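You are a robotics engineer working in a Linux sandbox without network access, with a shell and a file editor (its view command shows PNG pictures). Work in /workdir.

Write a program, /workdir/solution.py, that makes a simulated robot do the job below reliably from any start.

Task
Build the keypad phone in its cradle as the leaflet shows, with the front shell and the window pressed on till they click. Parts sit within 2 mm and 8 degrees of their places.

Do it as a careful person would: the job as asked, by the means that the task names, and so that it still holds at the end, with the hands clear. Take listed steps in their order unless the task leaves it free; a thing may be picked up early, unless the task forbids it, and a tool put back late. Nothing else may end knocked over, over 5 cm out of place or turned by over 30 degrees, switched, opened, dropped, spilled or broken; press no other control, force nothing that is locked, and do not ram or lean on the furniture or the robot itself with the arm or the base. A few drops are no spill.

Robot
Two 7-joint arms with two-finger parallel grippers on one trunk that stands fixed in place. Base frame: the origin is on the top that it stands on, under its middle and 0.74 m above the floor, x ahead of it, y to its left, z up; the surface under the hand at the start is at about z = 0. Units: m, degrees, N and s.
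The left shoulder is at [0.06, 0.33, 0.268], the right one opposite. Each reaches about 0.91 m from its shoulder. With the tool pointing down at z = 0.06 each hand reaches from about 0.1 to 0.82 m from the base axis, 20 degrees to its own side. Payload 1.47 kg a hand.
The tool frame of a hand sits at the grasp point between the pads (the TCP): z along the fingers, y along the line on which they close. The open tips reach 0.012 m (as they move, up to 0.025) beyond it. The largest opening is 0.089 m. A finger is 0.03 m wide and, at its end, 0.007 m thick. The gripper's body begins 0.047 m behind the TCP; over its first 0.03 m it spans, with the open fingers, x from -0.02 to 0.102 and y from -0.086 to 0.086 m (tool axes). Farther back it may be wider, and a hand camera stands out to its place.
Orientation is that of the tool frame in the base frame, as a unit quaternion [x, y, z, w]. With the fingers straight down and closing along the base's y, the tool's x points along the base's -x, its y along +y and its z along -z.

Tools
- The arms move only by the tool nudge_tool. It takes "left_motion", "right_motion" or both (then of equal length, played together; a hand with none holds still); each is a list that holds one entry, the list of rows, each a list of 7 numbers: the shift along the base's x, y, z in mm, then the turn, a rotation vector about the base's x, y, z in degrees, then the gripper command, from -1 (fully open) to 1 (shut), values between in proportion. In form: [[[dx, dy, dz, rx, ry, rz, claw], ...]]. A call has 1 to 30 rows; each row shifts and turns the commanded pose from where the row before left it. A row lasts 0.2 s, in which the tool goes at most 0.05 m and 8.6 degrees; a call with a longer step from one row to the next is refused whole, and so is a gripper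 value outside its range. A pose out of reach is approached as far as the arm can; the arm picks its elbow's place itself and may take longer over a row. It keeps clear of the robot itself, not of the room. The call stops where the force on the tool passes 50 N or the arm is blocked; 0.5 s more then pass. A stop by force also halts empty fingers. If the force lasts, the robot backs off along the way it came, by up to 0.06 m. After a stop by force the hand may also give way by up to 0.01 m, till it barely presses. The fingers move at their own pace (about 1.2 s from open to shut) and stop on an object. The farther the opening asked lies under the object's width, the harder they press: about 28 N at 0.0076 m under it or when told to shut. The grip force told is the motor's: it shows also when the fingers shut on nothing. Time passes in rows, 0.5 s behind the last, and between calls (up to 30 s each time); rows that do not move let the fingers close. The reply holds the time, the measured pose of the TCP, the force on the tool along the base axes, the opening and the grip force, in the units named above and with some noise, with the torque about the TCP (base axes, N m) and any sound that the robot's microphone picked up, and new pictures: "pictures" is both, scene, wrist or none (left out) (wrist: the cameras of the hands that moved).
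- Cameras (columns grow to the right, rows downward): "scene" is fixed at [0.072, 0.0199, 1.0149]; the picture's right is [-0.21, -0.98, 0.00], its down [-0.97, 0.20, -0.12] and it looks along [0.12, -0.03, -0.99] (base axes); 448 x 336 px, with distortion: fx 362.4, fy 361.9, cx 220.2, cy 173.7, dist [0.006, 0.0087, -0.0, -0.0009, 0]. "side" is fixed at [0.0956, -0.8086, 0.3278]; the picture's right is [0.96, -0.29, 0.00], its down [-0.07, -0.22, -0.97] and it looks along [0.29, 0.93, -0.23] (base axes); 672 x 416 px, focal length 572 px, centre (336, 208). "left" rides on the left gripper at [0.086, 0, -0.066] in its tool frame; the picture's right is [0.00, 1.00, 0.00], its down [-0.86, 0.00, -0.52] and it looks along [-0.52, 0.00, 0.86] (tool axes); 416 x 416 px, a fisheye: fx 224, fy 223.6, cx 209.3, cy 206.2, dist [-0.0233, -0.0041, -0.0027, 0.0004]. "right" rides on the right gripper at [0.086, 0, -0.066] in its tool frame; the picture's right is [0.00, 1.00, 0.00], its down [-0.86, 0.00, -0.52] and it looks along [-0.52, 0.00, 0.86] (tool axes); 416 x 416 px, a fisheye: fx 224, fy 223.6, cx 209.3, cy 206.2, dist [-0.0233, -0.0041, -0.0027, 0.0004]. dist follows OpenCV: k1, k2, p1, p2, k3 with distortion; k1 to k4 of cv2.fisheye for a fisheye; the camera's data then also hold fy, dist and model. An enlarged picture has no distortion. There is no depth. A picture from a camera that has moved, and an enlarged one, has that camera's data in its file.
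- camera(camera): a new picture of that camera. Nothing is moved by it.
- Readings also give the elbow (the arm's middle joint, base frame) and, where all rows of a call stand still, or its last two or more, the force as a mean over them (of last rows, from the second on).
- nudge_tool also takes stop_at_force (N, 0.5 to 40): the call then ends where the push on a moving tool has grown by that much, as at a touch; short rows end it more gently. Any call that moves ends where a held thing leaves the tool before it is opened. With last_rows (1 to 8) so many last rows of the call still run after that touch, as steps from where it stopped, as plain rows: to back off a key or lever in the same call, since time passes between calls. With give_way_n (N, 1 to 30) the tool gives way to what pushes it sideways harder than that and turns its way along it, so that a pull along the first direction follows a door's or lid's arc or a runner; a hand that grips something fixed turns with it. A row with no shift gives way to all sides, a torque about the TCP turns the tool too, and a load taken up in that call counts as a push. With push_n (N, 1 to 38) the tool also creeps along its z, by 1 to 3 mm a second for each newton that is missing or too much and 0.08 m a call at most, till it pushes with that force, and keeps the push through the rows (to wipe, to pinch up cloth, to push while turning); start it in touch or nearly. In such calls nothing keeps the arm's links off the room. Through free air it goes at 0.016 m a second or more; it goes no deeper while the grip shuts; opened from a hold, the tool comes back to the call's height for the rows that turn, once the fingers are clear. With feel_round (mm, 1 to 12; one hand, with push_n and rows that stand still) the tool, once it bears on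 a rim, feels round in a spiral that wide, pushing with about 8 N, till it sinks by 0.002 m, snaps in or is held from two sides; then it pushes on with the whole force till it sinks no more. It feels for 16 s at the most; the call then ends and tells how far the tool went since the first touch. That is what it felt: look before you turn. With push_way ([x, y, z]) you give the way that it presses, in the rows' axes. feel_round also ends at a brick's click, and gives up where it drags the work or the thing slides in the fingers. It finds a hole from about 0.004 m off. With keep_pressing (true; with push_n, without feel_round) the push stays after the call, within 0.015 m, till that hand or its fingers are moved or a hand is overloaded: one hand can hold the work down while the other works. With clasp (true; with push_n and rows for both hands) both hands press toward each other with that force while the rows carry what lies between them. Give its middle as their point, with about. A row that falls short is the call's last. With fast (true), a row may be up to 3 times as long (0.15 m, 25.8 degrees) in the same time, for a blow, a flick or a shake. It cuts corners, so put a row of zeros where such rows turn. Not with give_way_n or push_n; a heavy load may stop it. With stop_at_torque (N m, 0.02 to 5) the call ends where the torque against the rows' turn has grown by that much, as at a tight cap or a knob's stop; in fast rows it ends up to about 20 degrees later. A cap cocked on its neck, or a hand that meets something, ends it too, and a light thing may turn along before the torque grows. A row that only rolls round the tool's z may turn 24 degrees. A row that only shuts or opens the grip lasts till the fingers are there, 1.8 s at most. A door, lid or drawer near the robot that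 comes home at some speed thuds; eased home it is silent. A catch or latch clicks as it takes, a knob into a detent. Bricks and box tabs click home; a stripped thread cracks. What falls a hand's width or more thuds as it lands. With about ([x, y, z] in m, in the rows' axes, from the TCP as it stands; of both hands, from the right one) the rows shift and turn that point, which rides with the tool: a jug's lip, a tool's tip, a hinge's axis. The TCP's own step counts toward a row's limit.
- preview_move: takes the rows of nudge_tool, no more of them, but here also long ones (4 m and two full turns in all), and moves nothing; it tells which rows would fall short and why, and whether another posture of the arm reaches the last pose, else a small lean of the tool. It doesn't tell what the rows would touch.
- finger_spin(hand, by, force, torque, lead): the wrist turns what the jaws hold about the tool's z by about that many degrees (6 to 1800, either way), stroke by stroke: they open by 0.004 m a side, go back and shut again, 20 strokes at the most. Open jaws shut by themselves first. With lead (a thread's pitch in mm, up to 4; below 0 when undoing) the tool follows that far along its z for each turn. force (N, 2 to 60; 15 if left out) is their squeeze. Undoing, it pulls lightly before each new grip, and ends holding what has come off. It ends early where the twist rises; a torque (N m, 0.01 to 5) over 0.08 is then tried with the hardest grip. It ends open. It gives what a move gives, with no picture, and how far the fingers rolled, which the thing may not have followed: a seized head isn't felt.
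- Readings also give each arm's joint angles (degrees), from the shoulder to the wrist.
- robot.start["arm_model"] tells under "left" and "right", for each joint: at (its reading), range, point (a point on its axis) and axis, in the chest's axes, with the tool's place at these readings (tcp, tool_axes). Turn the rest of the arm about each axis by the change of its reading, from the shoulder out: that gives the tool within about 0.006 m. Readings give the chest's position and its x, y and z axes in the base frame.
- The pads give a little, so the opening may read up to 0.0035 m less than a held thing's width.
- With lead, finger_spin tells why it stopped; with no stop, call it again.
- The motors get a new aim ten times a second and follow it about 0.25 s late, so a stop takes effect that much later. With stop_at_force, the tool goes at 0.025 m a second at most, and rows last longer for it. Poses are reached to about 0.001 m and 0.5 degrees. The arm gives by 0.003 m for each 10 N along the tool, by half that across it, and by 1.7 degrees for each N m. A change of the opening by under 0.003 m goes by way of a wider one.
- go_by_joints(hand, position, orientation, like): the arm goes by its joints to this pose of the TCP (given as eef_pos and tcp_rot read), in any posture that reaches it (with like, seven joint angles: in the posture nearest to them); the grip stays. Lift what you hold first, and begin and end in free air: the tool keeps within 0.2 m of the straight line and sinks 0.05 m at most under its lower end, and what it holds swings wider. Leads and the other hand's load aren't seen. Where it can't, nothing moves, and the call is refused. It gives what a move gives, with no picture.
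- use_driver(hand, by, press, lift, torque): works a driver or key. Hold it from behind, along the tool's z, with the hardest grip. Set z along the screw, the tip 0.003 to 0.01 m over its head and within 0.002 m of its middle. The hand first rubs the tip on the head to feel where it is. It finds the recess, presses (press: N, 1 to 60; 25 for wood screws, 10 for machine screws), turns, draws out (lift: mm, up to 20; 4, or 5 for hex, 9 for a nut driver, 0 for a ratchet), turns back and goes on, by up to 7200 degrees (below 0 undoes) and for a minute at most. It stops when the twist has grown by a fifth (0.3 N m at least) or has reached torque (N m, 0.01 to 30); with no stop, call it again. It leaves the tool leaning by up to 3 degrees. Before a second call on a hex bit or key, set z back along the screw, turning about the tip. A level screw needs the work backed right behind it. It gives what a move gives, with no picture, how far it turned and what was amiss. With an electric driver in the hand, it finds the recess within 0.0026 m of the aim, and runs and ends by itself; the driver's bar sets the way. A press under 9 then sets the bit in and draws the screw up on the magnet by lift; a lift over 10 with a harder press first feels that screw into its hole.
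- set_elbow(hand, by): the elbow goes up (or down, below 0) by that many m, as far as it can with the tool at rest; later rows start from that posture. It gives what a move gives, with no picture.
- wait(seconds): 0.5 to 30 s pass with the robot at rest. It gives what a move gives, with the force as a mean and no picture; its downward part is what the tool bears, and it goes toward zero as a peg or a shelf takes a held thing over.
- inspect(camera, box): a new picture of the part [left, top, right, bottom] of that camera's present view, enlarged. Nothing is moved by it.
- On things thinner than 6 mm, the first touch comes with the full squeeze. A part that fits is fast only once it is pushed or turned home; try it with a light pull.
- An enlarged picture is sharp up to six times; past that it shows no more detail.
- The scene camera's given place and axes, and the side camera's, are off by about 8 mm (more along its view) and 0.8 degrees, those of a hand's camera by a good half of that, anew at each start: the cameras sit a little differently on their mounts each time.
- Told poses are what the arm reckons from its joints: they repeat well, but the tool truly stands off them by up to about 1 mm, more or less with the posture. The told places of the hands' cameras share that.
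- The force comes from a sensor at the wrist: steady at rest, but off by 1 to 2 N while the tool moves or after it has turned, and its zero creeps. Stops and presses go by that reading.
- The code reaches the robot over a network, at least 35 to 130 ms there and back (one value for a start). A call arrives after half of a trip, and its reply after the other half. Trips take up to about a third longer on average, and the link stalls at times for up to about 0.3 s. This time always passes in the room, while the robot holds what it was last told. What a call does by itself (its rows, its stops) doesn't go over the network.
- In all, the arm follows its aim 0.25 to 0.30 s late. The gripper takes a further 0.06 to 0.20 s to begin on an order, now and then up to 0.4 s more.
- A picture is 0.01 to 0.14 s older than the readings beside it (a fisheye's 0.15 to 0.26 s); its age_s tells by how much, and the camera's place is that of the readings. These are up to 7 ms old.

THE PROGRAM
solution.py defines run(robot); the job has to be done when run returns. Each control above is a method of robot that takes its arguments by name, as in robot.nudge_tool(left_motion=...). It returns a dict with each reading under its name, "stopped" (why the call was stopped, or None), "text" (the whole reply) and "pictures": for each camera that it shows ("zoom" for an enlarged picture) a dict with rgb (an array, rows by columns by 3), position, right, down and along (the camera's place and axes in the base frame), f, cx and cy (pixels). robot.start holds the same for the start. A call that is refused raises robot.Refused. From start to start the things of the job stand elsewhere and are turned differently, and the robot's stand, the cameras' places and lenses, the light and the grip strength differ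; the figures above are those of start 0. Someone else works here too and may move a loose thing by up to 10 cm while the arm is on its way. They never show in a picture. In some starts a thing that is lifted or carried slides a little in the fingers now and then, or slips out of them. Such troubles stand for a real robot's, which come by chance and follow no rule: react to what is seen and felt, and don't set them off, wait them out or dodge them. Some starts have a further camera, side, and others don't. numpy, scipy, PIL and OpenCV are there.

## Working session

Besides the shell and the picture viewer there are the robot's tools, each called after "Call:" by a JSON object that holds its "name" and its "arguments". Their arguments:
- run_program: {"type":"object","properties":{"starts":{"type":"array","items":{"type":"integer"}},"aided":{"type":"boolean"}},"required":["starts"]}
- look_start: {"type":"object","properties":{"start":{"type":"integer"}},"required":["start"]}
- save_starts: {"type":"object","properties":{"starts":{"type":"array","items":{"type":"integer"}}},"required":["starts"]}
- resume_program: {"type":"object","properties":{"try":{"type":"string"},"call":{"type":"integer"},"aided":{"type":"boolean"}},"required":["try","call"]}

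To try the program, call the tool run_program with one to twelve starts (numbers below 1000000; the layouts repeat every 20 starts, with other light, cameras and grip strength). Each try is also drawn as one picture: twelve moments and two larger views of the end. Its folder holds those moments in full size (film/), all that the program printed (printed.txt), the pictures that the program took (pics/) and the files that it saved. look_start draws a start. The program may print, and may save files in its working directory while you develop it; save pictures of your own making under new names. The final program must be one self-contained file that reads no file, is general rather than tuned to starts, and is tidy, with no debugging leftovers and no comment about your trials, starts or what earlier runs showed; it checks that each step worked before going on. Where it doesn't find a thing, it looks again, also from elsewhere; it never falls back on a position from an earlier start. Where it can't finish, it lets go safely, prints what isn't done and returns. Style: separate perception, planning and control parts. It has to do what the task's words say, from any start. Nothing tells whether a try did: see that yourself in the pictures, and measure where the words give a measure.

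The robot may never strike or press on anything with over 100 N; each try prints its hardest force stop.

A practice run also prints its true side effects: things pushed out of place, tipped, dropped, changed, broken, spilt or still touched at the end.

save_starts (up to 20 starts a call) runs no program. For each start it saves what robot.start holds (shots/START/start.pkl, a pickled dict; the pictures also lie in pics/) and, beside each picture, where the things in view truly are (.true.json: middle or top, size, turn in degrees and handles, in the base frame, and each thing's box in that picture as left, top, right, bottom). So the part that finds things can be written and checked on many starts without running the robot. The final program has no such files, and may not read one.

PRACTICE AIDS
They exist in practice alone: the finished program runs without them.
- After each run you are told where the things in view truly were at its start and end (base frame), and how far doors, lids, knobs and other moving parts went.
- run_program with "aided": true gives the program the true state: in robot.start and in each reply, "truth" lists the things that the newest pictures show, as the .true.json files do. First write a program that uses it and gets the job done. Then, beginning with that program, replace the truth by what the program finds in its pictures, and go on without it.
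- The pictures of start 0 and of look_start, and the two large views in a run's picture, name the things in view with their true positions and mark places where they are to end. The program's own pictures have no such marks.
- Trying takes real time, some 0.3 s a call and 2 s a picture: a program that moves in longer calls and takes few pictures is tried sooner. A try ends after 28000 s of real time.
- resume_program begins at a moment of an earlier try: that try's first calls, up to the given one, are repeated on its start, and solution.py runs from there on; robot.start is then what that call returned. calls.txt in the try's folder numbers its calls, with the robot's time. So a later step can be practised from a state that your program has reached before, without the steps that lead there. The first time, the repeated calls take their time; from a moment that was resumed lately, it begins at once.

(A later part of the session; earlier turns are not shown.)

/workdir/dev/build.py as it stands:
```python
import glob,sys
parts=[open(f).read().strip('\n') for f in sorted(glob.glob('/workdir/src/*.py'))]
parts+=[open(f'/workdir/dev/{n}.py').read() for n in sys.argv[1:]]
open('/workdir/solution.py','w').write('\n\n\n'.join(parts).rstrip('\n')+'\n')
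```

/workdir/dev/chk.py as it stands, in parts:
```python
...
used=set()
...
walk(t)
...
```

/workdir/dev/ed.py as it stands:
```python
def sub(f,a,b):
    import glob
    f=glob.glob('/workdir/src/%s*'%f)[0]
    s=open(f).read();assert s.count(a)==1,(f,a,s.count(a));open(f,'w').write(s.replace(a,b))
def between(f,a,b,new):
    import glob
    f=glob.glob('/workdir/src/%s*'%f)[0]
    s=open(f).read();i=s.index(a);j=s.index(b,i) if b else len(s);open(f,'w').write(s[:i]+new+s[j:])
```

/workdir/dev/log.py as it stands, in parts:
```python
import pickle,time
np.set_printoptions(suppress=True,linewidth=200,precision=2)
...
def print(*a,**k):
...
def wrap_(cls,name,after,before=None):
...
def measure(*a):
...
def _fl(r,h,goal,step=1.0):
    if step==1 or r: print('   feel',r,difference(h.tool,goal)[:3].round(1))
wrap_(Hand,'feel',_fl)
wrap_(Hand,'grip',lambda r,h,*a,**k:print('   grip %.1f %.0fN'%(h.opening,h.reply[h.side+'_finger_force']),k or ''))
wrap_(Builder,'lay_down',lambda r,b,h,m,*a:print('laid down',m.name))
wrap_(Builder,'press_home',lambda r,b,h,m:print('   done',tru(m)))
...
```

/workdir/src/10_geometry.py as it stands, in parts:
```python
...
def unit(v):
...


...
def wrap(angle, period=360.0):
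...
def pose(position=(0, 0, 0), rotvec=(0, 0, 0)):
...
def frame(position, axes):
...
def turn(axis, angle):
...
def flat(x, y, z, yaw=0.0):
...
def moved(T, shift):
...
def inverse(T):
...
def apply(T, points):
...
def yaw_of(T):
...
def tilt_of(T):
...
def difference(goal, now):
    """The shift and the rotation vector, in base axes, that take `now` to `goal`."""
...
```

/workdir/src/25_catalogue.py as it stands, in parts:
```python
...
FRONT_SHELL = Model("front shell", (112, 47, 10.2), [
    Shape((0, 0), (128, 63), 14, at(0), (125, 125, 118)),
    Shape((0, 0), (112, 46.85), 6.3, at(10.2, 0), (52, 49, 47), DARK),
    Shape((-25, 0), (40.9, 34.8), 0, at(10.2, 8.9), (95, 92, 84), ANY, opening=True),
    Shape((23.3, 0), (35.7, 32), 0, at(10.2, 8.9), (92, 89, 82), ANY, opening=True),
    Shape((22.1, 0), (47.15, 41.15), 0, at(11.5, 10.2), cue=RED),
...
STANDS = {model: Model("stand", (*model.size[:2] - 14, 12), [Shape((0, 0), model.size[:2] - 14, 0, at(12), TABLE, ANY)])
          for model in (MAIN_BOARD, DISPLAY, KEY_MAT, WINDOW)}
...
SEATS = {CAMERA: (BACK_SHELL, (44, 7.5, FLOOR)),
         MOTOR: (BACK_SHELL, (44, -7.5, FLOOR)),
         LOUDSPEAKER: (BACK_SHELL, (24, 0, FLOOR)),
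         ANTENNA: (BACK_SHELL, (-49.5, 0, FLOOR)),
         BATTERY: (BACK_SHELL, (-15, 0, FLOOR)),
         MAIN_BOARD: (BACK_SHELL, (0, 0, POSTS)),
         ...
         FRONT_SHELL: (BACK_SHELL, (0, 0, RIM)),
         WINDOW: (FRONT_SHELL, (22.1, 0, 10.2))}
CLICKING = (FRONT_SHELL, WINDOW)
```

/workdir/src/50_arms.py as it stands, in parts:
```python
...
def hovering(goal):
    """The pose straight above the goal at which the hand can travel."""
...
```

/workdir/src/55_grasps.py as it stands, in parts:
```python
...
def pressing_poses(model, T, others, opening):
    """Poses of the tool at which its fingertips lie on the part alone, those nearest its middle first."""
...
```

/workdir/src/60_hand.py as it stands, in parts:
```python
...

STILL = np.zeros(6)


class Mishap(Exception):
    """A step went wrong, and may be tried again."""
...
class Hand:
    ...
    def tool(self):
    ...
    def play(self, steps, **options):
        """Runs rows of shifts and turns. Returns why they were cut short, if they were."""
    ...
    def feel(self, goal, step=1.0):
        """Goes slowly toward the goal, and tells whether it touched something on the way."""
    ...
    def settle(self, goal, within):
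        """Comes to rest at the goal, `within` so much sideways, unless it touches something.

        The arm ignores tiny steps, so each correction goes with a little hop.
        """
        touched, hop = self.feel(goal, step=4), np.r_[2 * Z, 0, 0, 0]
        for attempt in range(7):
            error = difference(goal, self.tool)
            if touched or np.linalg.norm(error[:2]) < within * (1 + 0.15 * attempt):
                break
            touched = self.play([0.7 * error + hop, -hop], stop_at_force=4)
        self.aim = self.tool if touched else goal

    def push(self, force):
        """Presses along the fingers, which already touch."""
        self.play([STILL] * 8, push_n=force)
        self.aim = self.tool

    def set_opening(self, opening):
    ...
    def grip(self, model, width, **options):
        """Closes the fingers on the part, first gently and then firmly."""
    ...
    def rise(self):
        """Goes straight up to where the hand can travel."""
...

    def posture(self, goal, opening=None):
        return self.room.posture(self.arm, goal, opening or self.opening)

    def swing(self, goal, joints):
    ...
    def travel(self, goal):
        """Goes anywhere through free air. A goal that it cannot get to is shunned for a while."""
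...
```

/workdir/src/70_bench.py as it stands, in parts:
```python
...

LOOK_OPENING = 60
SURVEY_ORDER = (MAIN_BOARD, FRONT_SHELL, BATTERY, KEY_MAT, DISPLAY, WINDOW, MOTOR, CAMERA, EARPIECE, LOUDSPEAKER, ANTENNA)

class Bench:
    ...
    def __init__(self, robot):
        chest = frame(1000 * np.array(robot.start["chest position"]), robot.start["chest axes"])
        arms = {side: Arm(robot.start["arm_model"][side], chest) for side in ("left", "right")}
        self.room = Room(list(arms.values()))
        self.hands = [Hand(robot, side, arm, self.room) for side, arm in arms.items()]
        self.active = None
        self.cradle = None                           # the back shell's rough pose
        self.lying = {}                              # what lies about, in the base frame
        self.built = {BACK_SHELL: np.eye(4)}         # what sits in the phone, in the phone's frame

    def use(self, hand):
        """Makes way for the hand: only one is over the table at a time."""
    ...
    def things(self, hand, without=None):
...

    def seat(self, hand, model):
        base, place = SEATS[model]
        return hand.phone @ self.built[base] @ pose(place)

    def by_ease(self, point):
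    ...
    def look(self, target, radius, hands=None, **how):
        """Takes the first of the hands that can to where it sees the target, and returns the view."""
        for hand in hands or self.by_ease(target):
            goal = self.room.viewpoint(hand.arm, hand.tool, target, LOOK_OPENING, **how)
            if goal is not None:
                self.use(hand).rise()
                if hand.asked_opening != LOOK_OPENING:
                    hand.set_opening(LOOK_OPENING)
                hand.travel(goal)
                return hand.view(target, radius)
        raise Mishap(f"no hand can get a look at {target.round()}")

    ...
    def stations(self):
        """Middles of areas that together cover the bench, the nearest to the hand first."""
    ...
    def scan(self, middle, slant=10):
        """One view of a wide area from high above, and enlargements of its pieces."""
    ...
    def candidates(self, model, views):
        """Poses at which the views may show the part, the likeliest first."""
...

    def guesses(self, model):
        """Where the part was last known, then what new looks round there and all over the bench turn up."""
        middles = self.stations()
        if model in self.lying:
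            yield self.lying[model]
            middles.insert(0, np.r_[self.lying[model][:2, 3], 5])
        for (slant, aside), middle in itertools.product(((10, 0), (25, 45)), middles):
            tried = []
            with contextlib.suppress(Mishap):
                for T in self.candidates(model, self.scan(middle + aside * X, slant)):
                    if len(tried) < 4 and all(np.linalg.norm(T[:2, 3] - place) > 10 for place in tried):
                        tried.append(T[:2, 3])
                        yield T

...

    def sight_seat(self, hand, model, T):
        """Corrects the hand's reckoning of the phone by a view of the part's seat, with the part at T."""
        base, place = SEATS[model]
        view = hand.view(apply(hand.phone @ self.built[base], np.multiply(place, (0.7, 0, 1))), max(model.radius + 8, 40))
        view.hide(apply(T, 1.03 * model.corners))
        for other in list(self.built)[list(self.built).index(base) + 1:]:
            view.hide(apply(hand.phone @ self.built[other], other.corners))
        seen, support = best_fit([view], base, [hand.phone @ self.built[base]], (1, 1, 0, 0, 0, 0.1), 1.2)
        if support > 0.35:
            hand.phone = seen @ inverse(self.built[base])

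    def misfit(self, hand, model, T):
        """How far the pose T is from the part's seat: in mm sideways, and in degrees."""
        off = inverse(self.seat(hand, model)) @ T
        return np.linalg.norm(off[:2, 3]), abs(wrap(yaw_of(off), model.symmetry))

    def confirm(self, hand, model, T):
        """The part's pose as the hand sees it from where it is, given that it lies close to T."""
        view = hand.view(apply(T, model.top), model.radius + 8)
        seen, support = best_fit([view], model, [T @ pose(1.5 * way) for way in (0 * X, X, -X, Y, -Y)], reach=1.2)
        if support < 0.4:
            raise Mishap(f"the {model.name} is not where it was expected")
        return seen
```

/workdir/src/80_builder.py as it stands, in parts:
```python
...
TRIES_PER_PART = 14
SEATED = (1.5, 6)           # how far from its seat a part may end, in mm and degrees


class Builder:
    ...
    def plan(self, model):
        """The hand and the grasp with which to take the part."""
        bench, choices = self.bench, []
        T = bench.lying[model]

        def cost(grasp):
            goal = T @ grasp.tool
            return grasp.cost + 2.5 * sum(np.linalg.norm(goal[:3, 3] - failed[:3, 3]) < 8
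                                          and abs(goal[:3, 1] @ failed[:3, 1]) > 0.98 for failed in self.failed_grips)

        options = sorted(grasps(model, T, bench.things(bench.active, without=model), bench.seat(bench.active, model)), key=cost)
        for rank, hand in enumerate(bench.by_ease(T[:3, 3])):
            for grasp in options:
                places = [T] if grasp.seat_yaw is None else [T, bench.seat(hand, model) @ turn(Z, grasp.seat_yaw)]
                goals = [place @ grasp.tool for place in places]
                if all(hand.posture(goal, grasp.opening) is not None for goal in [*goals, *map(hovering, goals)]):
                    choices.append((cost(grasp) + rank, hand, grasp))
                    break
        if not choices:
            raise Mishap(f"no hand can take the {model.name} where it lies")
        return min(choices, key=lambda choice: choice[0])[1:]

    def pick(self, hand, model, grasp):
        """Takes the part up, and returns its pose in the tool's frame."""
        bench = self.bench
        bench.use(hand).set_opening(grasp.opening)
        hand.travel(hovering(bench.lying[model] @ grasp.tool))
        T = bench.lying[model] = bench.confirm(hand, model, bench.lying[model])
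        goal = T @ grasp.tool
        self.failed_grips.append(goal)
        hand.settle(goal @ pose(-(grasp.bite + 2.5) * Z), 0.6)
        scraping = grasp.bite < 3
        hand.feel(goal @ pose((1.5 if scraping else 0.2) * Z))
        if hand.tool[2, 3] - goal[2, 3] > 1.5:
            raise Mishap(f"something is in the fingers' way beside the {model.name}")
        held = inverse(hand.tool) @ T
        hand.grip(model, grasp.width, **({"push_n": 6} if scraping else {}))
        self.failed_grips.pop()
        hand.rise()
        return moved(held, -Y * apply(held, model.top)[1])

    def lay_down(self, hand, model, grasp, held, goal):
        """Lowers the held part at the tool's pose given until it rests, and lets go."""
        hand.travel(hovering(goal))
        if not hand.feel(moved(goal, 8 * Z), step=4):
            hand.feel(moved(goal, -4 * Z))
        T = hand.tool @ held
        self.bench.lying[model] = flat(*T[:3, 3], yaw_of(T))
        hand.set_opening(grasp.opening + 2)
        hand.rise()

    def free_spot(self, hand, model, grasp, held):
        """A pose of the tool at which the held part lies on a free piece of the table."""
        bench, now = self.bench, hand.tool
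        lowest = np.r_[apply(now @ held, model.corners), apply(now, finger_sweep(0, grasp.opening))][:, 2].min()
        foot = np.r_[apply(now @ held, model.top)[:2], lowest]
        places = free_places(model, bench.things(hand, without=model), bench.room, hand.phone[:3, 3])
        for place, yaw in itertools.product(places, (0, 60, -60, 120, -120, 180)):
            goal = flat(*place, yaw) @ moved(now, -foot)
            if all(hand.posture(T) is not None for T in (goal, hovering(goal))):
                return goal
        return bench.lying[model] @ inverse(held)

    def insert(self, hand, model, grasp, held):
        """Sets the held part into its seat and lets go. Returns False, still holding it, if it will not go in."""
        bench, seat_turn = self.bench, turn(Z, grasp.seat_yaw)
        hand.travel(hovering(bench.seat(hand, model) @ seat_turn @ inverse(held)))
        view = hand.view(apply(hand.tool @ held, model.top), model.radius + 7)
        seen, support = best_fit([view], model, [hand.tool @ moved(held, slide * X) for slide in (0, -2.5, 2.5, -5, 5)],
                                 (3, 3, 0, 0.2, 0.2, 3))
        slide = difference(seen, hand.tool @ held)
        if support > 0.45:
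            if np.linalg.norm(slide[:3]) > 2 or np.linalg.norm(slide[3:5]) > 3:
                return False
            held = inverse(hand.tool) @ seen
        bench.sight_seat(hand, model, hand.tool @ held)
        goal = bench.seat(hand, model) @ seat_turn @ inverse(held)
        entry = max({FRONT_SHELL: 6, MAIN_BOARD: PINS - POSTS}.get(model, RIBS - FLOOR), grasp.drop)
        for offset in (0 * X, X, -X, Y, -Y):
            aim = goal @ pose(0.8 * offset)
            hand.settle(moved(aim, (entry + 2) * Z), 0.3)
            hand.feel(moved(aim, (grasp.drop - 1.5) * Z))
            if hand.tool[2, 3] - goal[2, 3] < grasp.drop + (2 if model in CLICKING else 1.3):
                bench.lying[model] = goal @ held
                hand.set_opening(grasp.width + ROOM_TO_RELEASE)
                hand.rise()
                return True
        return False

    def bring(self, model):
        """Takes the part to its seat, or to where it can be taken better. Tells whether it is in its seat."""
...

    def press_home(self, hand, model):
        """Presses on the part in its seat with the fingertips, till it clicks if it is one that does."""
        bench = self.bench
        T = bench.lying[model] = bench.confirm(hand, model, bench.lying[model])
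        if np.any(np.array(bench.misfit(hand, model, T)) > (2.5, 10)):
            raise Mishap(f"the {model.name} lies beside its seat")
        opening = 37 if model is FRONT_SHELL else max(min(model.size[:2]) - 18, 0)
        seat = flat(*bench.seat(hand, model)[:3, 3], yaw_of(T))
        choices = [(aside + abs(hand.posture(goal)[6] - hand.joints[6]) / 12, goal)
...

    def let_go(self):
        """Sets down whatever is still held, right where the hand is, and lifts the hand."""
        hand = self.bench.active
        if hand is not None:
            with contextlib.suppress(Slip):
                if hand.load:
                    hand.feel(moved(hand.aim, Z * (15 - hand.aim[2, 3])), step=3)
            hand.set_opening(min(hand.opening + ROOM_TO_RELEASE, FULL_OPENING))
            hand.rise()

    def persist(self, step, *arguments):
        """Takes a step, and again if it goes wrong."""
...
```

View /workdir/v/a.png

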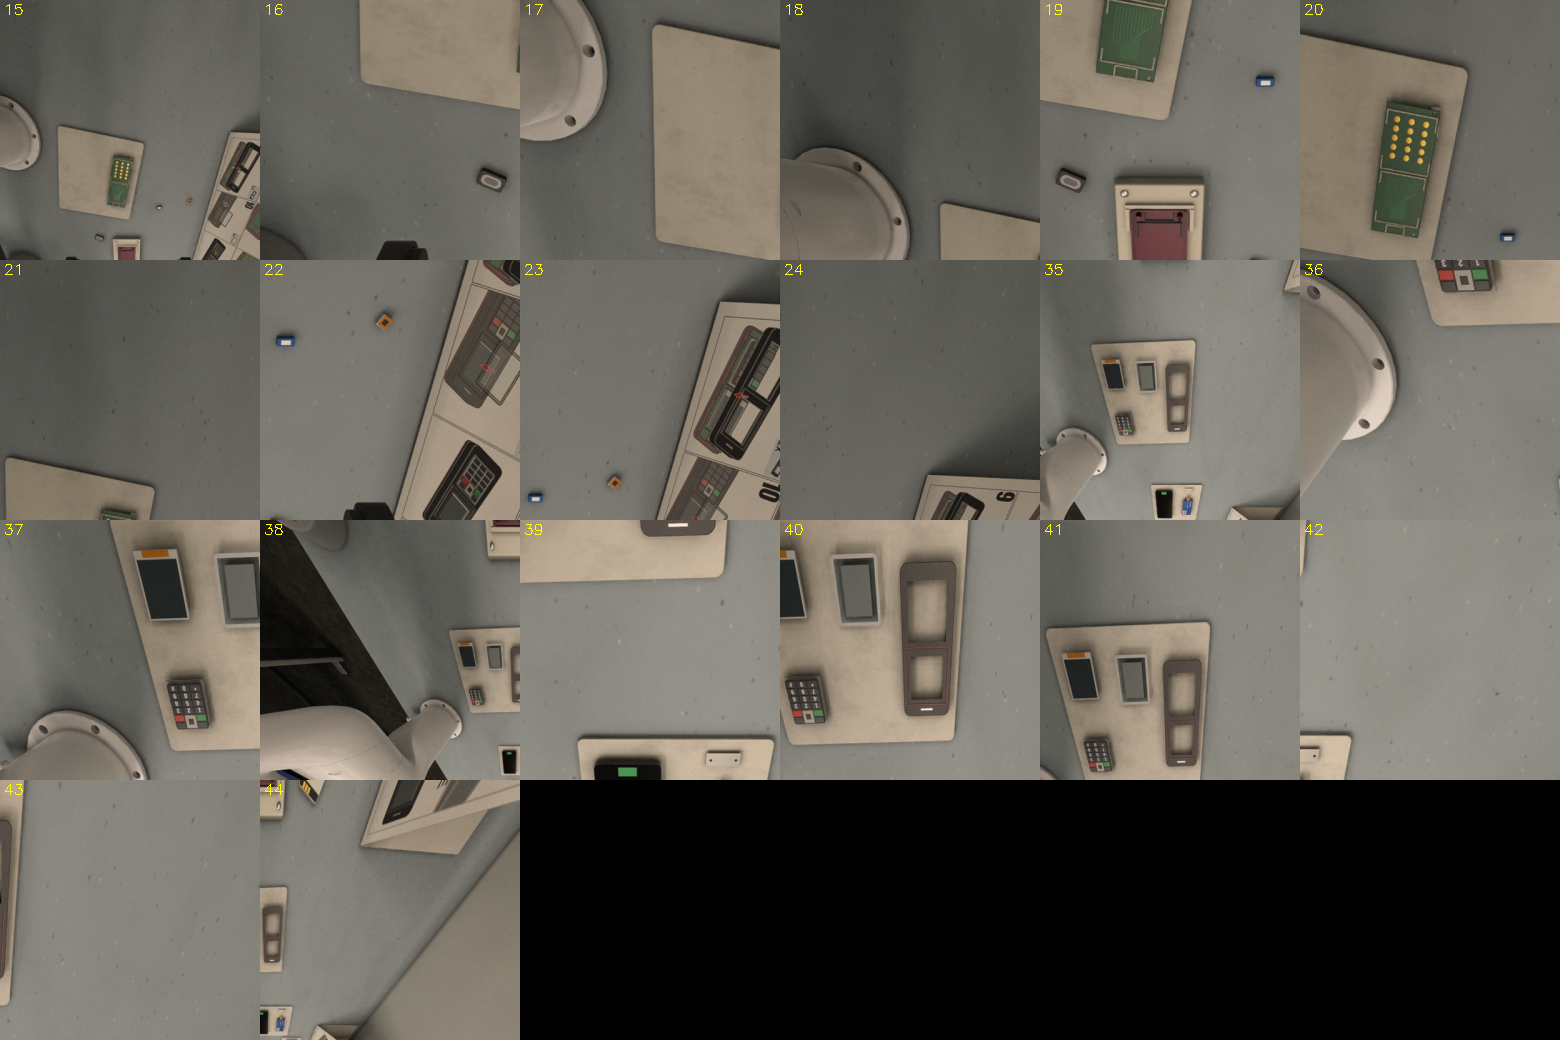

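```bash
cd /workdir
cat > /tmp/e.py <<'E'
exec(open('/workdir/dev/ed.py').read())
sub('25','WINDOW: (FRONT_SHELL, (22.1, 0, 10.2))','WINDOW: (FRONT_SHELL, (22.1, 0, 10.8))')
between('70','    def guesses(self','    def sight_seat','''    def guesses(self, model, middles):
        """Where the part was last known, then what new looks round there and at the middles turn up."""
        if model in self.lying:
            yield self.lying[model]
            middles = [self.lying[model][:3, 3], *middles]
        for (slant, aside), middle in itertools.product(((10, 0), (25, 45)), middles):
            tried = []
            with contextlib.suppress(Mishap):
                for T in self.candidates(model, self.scan(np.r_[middle[:2], 5] + aside * X, slant)):
                    if len(tried) < 4 and all(np.linalg.norm(T[:2, 3] - place) > 10 for place in tried):
                        tried.append(T[:2, 3])
                        yield T

    def locate(self, model, middles=None):
        """Finds the part, wherever it has got to, and measures its pose. Tells whether it was found."""
        for guess in self.guesses(model, middles or self.stations()):
            with contextlib.suppress(Mishap):
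                T = self.measure(model, guess)
                if T is not None:
                    self.lying[model] = T
                    return True
        self.lying.pop(model, None)
        return False

''')
between('80','    def pick(self','    def lay_down','''    def touch(self, hand, model, T, like):
        """Sets the fingertips on the part that lies at T, with the tool turned much `like` the pose given.

        Returns the tool's pose at which they were expected to touch.
        """
        opening = 37 if model is FRONT_SHELL else max(min(model.size[:2]) - 18, 0)
        choices = [(aside + np.linalg.norm(difference(goal, like)[3:]) / 12, goal)
                   for aside, goal in pressing_poses(model, T, self.bench.things(hand, without=model), opening)
                   if hand.can_reach(goal, opening)]
        if not choices:
            raise Mishap(f"the fingers cannot get at the {model.name}")
        goal = min(choices, key=lambda choice: choice[0])[1]
        hand.set_opening(opening)
        hand.travel(hovering(goal))
        if not hand.settle(moved(goal, 4 * Z), 0.7) and not hand.feel(moved(goal, -3 * Z)):
            raise Mishap(f"the fingers did not meet the {model.name}")
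        return goal

    def pick(self, hand, model, grasp):
        """Takes the part up, and returns its pose in the tool's frame."""
        bench, T = self.bench, self.bench.lying[model]
        bench.use(hand)
        if tilt_of(T) < 0.1 and grasp.seat_yaw is not None:
            with contextlib.suppress(Mishap):       # touch tells its height better than sight does
                expected = self.touch(hand, model, T, T @ grasp.tool)
                T = moved(T, Z * np.clip(hand.tool[2, 3] - expected[2, 3], -2, 2))
            hand.rise()
        hand.set_opening(grasp.opening)
        hand.travel(hovering(T @ grasp.tool))
        T = bench.lying[model] = bench.confirm(hand, model, T)
        goal = T @ grasp.tool
        self.failed_grips.append(goal)
        scraping = grasp.bite < 3
        if not hand.settle(goal @ pose(-(grasp.bite + 2.5) * Z), 0.6):
            hand.feel(goal @ pose((1.5 if scraping else 0.2) * Z))
        if hand.tool[2, 3] - goal[2, 3] > 1.5:
            raise Mishap(f"something is in the fingers' way beside the {model.name}")
        hand.grip(model, grasp.width, **({"push_n": 6} if scraping else {}))
        held = inverse(hand.tool) @ T
        self.failed_grips.pop()
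        hand.rise()
        return moved(held, -Y * apply(held, model.top)[1])

''')
sub('80','''                goals = [place @ grasp.tool for place in places]
                if all(hand.posture(goal, grasp.opening) is not None for goal in [*goals, *map(hovering, goals)]):
''','''                if all(hand.can_reach(place @ grasp.tool, grasp.opening) for place in places):
''')
sub('80','''            if all(hand.posture(T) is not None for T in (goal, hovering(goal))):
''','''            if hand.can_reach(goal, grasp.opening):
''')
sub('80','''            hand.settle(moved(aim, (entry + 2) * Z), 0.3)
            hand.feel(moved(aim, (grasp.drop - 1.5) * Z))
''','''            if not hand.settle(moved(aim, (entry + 2) * Z), 0.3):
                hand.feel(moved(aim, (grasp.drop - 2) * Z))
''')
between('80','    def press_home(self','    def let_go','''    def coax(self, hand, model):
        """Slides a part that rests on the edge of its seat into it, under the fingertips."""
        T, seat = self.bench.lying[model], self.bench.seat(hand, model)
        self.touch(hand, model, T, hand.tool)
        way = np.r_[seat[:2, 3] - T[:2, 3], 0]
        hand.push(4, np.r_[way + 0.8 * unit(way), Z * wrap(yaw_of(seat) - yaw_of(T), model.symmetry)])
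        hand.set_opening(LOOK_OPENING, after_rising=True)
        self.bench.lying[model] = self.bench.seat(hand, model, like=T)

    def press_home(self, hand, model):
        """Presses on the part in its seat with the fingertips, till it clicks if it is one that does."""
        bench = self.bench
        T = bench.lying[model] = bench.confirm(hand, model, bench.lying[model])
        if not bench.is_at_seat(hand, model, (2.5, 10)):
            raise Mishap(f"the {model.name} lies beside its seat")
        expected = self.touch(hand, model, bench.seat(hand, model, like=T), hand.tool)
        for force in (10, 20, 32) if model in CLICKING else (8,):
            if not hand.clicks if model in CLICKING else hand.tool[2, 3] - expected[2, 3] > 0.6:
                hand.push(force)
        height = hand.tool[2, 3] - expected[2, 3]
        hand.set_opening(LOOK_OPENING, after_rising=True)
        bench.sight_seat(hand, model, T)
        bench.lying[model] = bench.confirm(hand, model, bench.seat(hand, model, like=T))
        print("   PRESSED", round(height, 2), hand.clicks)
        if abs(height) > 1 or not bench.is_at_seat(hand, model, (1.5, 6)):
            raise Mishap(f"the {model.name} does not sit in its seat")
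        if model in CLICKING and not hand.clicks:
            raise Mishap(f"the {model.name} has not clicked")
        bench.built[model] = inverse(hand.phone) @ bench.lying.pop(model)

    def shift_on_stand(self, model, side):
        """Sets a part toward one corner of its stand, to bare what may lie under its overhang."""
        bench, stand = self.bench, STANDS[model]
        if bench.locate(model):
            T = bench.lying[model]
            if np.linalg.norm(T[:2, 3] - bench.lying[stand][:2, 3]) < 4:
                bench.lying[stand] = flat(*T[:2, 3], 0, yaw_of(T))
            hand, grasp = self.plan(model)
            held = self.pick(hand, model, grasp)
            place = bench.lying[stand] @ pose((side * (stand.size[0] / 2 - 9), side * 5, T[2, 3]))
            self.lay_down(hand, model, grasp, held, place @ inverse(held))

    def find(self, model):
        """Locates the part, if need be under the overhang of another."""
        bench = self.bench
        if bench.locate(model):
            return
        for cover, side in itertools.product(STANDS, (1, -1)):
            if model.radius < 15 and cover in bench.lying and STANDS[cover] in bench.lying:
                self.persist(self.shift_on_stand, cover, side)
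                if bench.locate(model, [bench.lying[STANDS[cover]][:3, 3]]):
                    return
        raise Mishap(f"the {model.name} is nowhere to be seen")

    def install(self, model):
        """Gets the part into its seat, starting over as often as something goes wrong."""
        bench, coaxed = self.bench, 0
        self.failed_grips.clear()
        bench.room.shunned.clear()
        for hand in bench.hands:
            hand.clicks = 0
        for _ in range(TRIES_PER_PART):
            self.find(model)
            try:
                if coaxed < 3 and bench.is_at_seat(bench.active, model, (4.5, 25)):
                    coaxed += 1
                    self.coax(bench.active, model)
                else:
                    coaxed = 0
                    if not self.bring(model):
                        continue
                return self.press_home(bench.active, model)
            except Mishap as mishap:
                print(f"Trying again: {mishap}.")
                self.let_go()
        raise Mishap(f"the {model.name} would not go in")

''')
sub('80','''SEATED = (1.5, 6)           # how far from its seat a part may end, in mm and degrees
''','')
s=open('/workdir/src/80_builder.py').read().replace('''        hand.set_opening(LOOK_OPENING, after_rising=True)
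''','''        hand.withdraw()
''');open('/workdir/src/80_builder.py','w').write(s)
sub('70','''    def seat(self, hand, model):
        base, place = SEATS[model]
        return hand.phone @ self.built[base] @ pose(place)
''','''    def seat(self, hand, model, like=None):
        """The part's pose once it is built in; of those that look alike, the one turned most `like` a pose."""
        base, place = SEATS[model]
        seat = hand.phone @ self.built[base] @ pose(place)
        turns = 0 if like is None else round((yaw_of(like) - yaw_of(seat)) / model.symmetry)
        return seat @ turn(Z, turns * model.symmetry)

    def is_at_seat(self, hand, model, within):
        """Whether the part was last seen within so many mm sideways, and degrees, of its seat."""
        T = self.lying[model]
        off = inverse(self.seat(hand, model, like=T)) @ T
        return np.linalg.norm(off[:2, 3]) < within[0] and abs(yaw_of(off)) < within[1]
''')
between('70','    def misfit(self','    def confirm','')
sub('70','''                self.use(hand).rise()
                if hand.asked_opening != LOOK_OPENING:
                    hand.set_opening(LOOK_OPENING)
''','''                self.use(hand).withdraw()
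''')
sub('70','LOOK_OPENING = 60\n','')
sub('60','STILL = np.zeros(6)\n','STILL = np.zeros(6)\nLOOK_OPENING = 60               # at which the fingers hide little from the hand\'s camera\n')
sub('60','''        """Comes to rest at the goal, `within` so much sideways, unless it touches something.
''','''        """Comes to rest at the goal, `within` so much sideways. Tells whether it touched something first.
''')
sub('60','''        self.aim = self.tool if touched else goal
''','''        self.aim = self.tool if touched else goal
        return bool(touched)
''')
sub('60','''    def push(self, force):
        """Presses along the fingers, which already touch."""
        self.play([STILL] * 8, push_n=force)
''','''    def push(self, force, way=STILL):
        """Presses along the fingers, which already touch, and meanwhile goes a short way aside."""
        self.play([STILL] * 3 + [way / 5] * 5, push_n=force)
''')
sub('60','''    def posture(self, goal, opening=None):
        return self.room.posture(self.arm, goal, opening or self.opening)
''','''    def withdraw(self):
        """Rises, and opens the fingers for the camera to see."""
        self.rise()
        if self.asked_opening != LOOK_OPENING:
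            self.set_opening(LOOK_OPENING)

    def posture(self, goal, opening=None):
        return self.room.posture(self.arm, goal, opening or self.opening)

    def can_reach(self, goal, opening):
        """Whether the hand can come straight down to the pose."""
        return all(self.room.posture(self.arm, T, opening) is not None for T in (goal, hovering(goal)))
''')
s=open('/workdir/dev/log.py').read()
s=s.replace("wrap_(Builder,'lay_down'","""wrap_(Builder,'touch',lambda r,b,h,m,T,l:print('   touch %.1f'%(h.tool[2,3]-r[2,3])))
wrap_(Builder,'coax',None,lambda b,h,m:print('coax',m.name,difference(b.bench.seat(h,m,like=b.bench.lying[m]),b.bench.lying[m]).round(1)))
wrap_(Bench,'is_at_seat',lambda r,b,h,m,w:w[0]==1.5 and print('   off',difference(b.seat(h,m,like=b.lying[m]),b.lying[m])[[0,1,5]].round(1)))
wrap_(Builder,'lay_down'""")
s=s.replace("    if step==1 or r: print('   feel'","    if (step==1 or r) and sys._getframe(2).f_code.co_name!='touch': print('   feel'").replace("import pickle,time","import pickle,time,sys")
open('/workdir/dev/log.py','w').write(s)
E
python3 /tmp/e.py && python3 dev/build.py log && python3 dev/chk.py; grep -n "misfit\|SEATED" src/*.py dev/log.py
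```

```text
unused globals ['BLUE', 'GOLD', 'GREEN']
1697 lines; long: 21
```

```bash
cd /workdir && cat > /tmp/e.py <<'E'
exec(open('/workdir/dev/ed.py').read())
sub('70','''                if T is not None:
                    self.lying[model] = T
''','''                if T is not None:
                    if model in STANDS and model not in self.measured and abs(T[2, 3] - STANDS[model].size[2]) < 2.5:
                        self.lying[STANDS[model]] = flat(*T[:2, 3], 0, yaw_of(T))
                    self.lying[model] = T
                    self.measured.add(model)
''')
sub('70','''        self.built = {''','''        self.measured = set()                        # what has been seen from close by
        self.built = {''')
sub('80','''            T = bench.lying[model]
            if np.linalg.norm(T[:2, 3] - bench.lying[stand][:2, 3]) < 4:
                bench.lying[stand] = flat(*T[:2, 3], 0, yaw_of(T))
''','')
sub('80','side * 5, T[2, 3]))','side * 5, stand.size[2]))')
E
python3 /tmp/e.py && python3 dev/build.py log && python3 dev/chk.py
```

```text
unused globals ['BLUE', 'GOLD', 'GREEN']
1698 lines; long: 21
```

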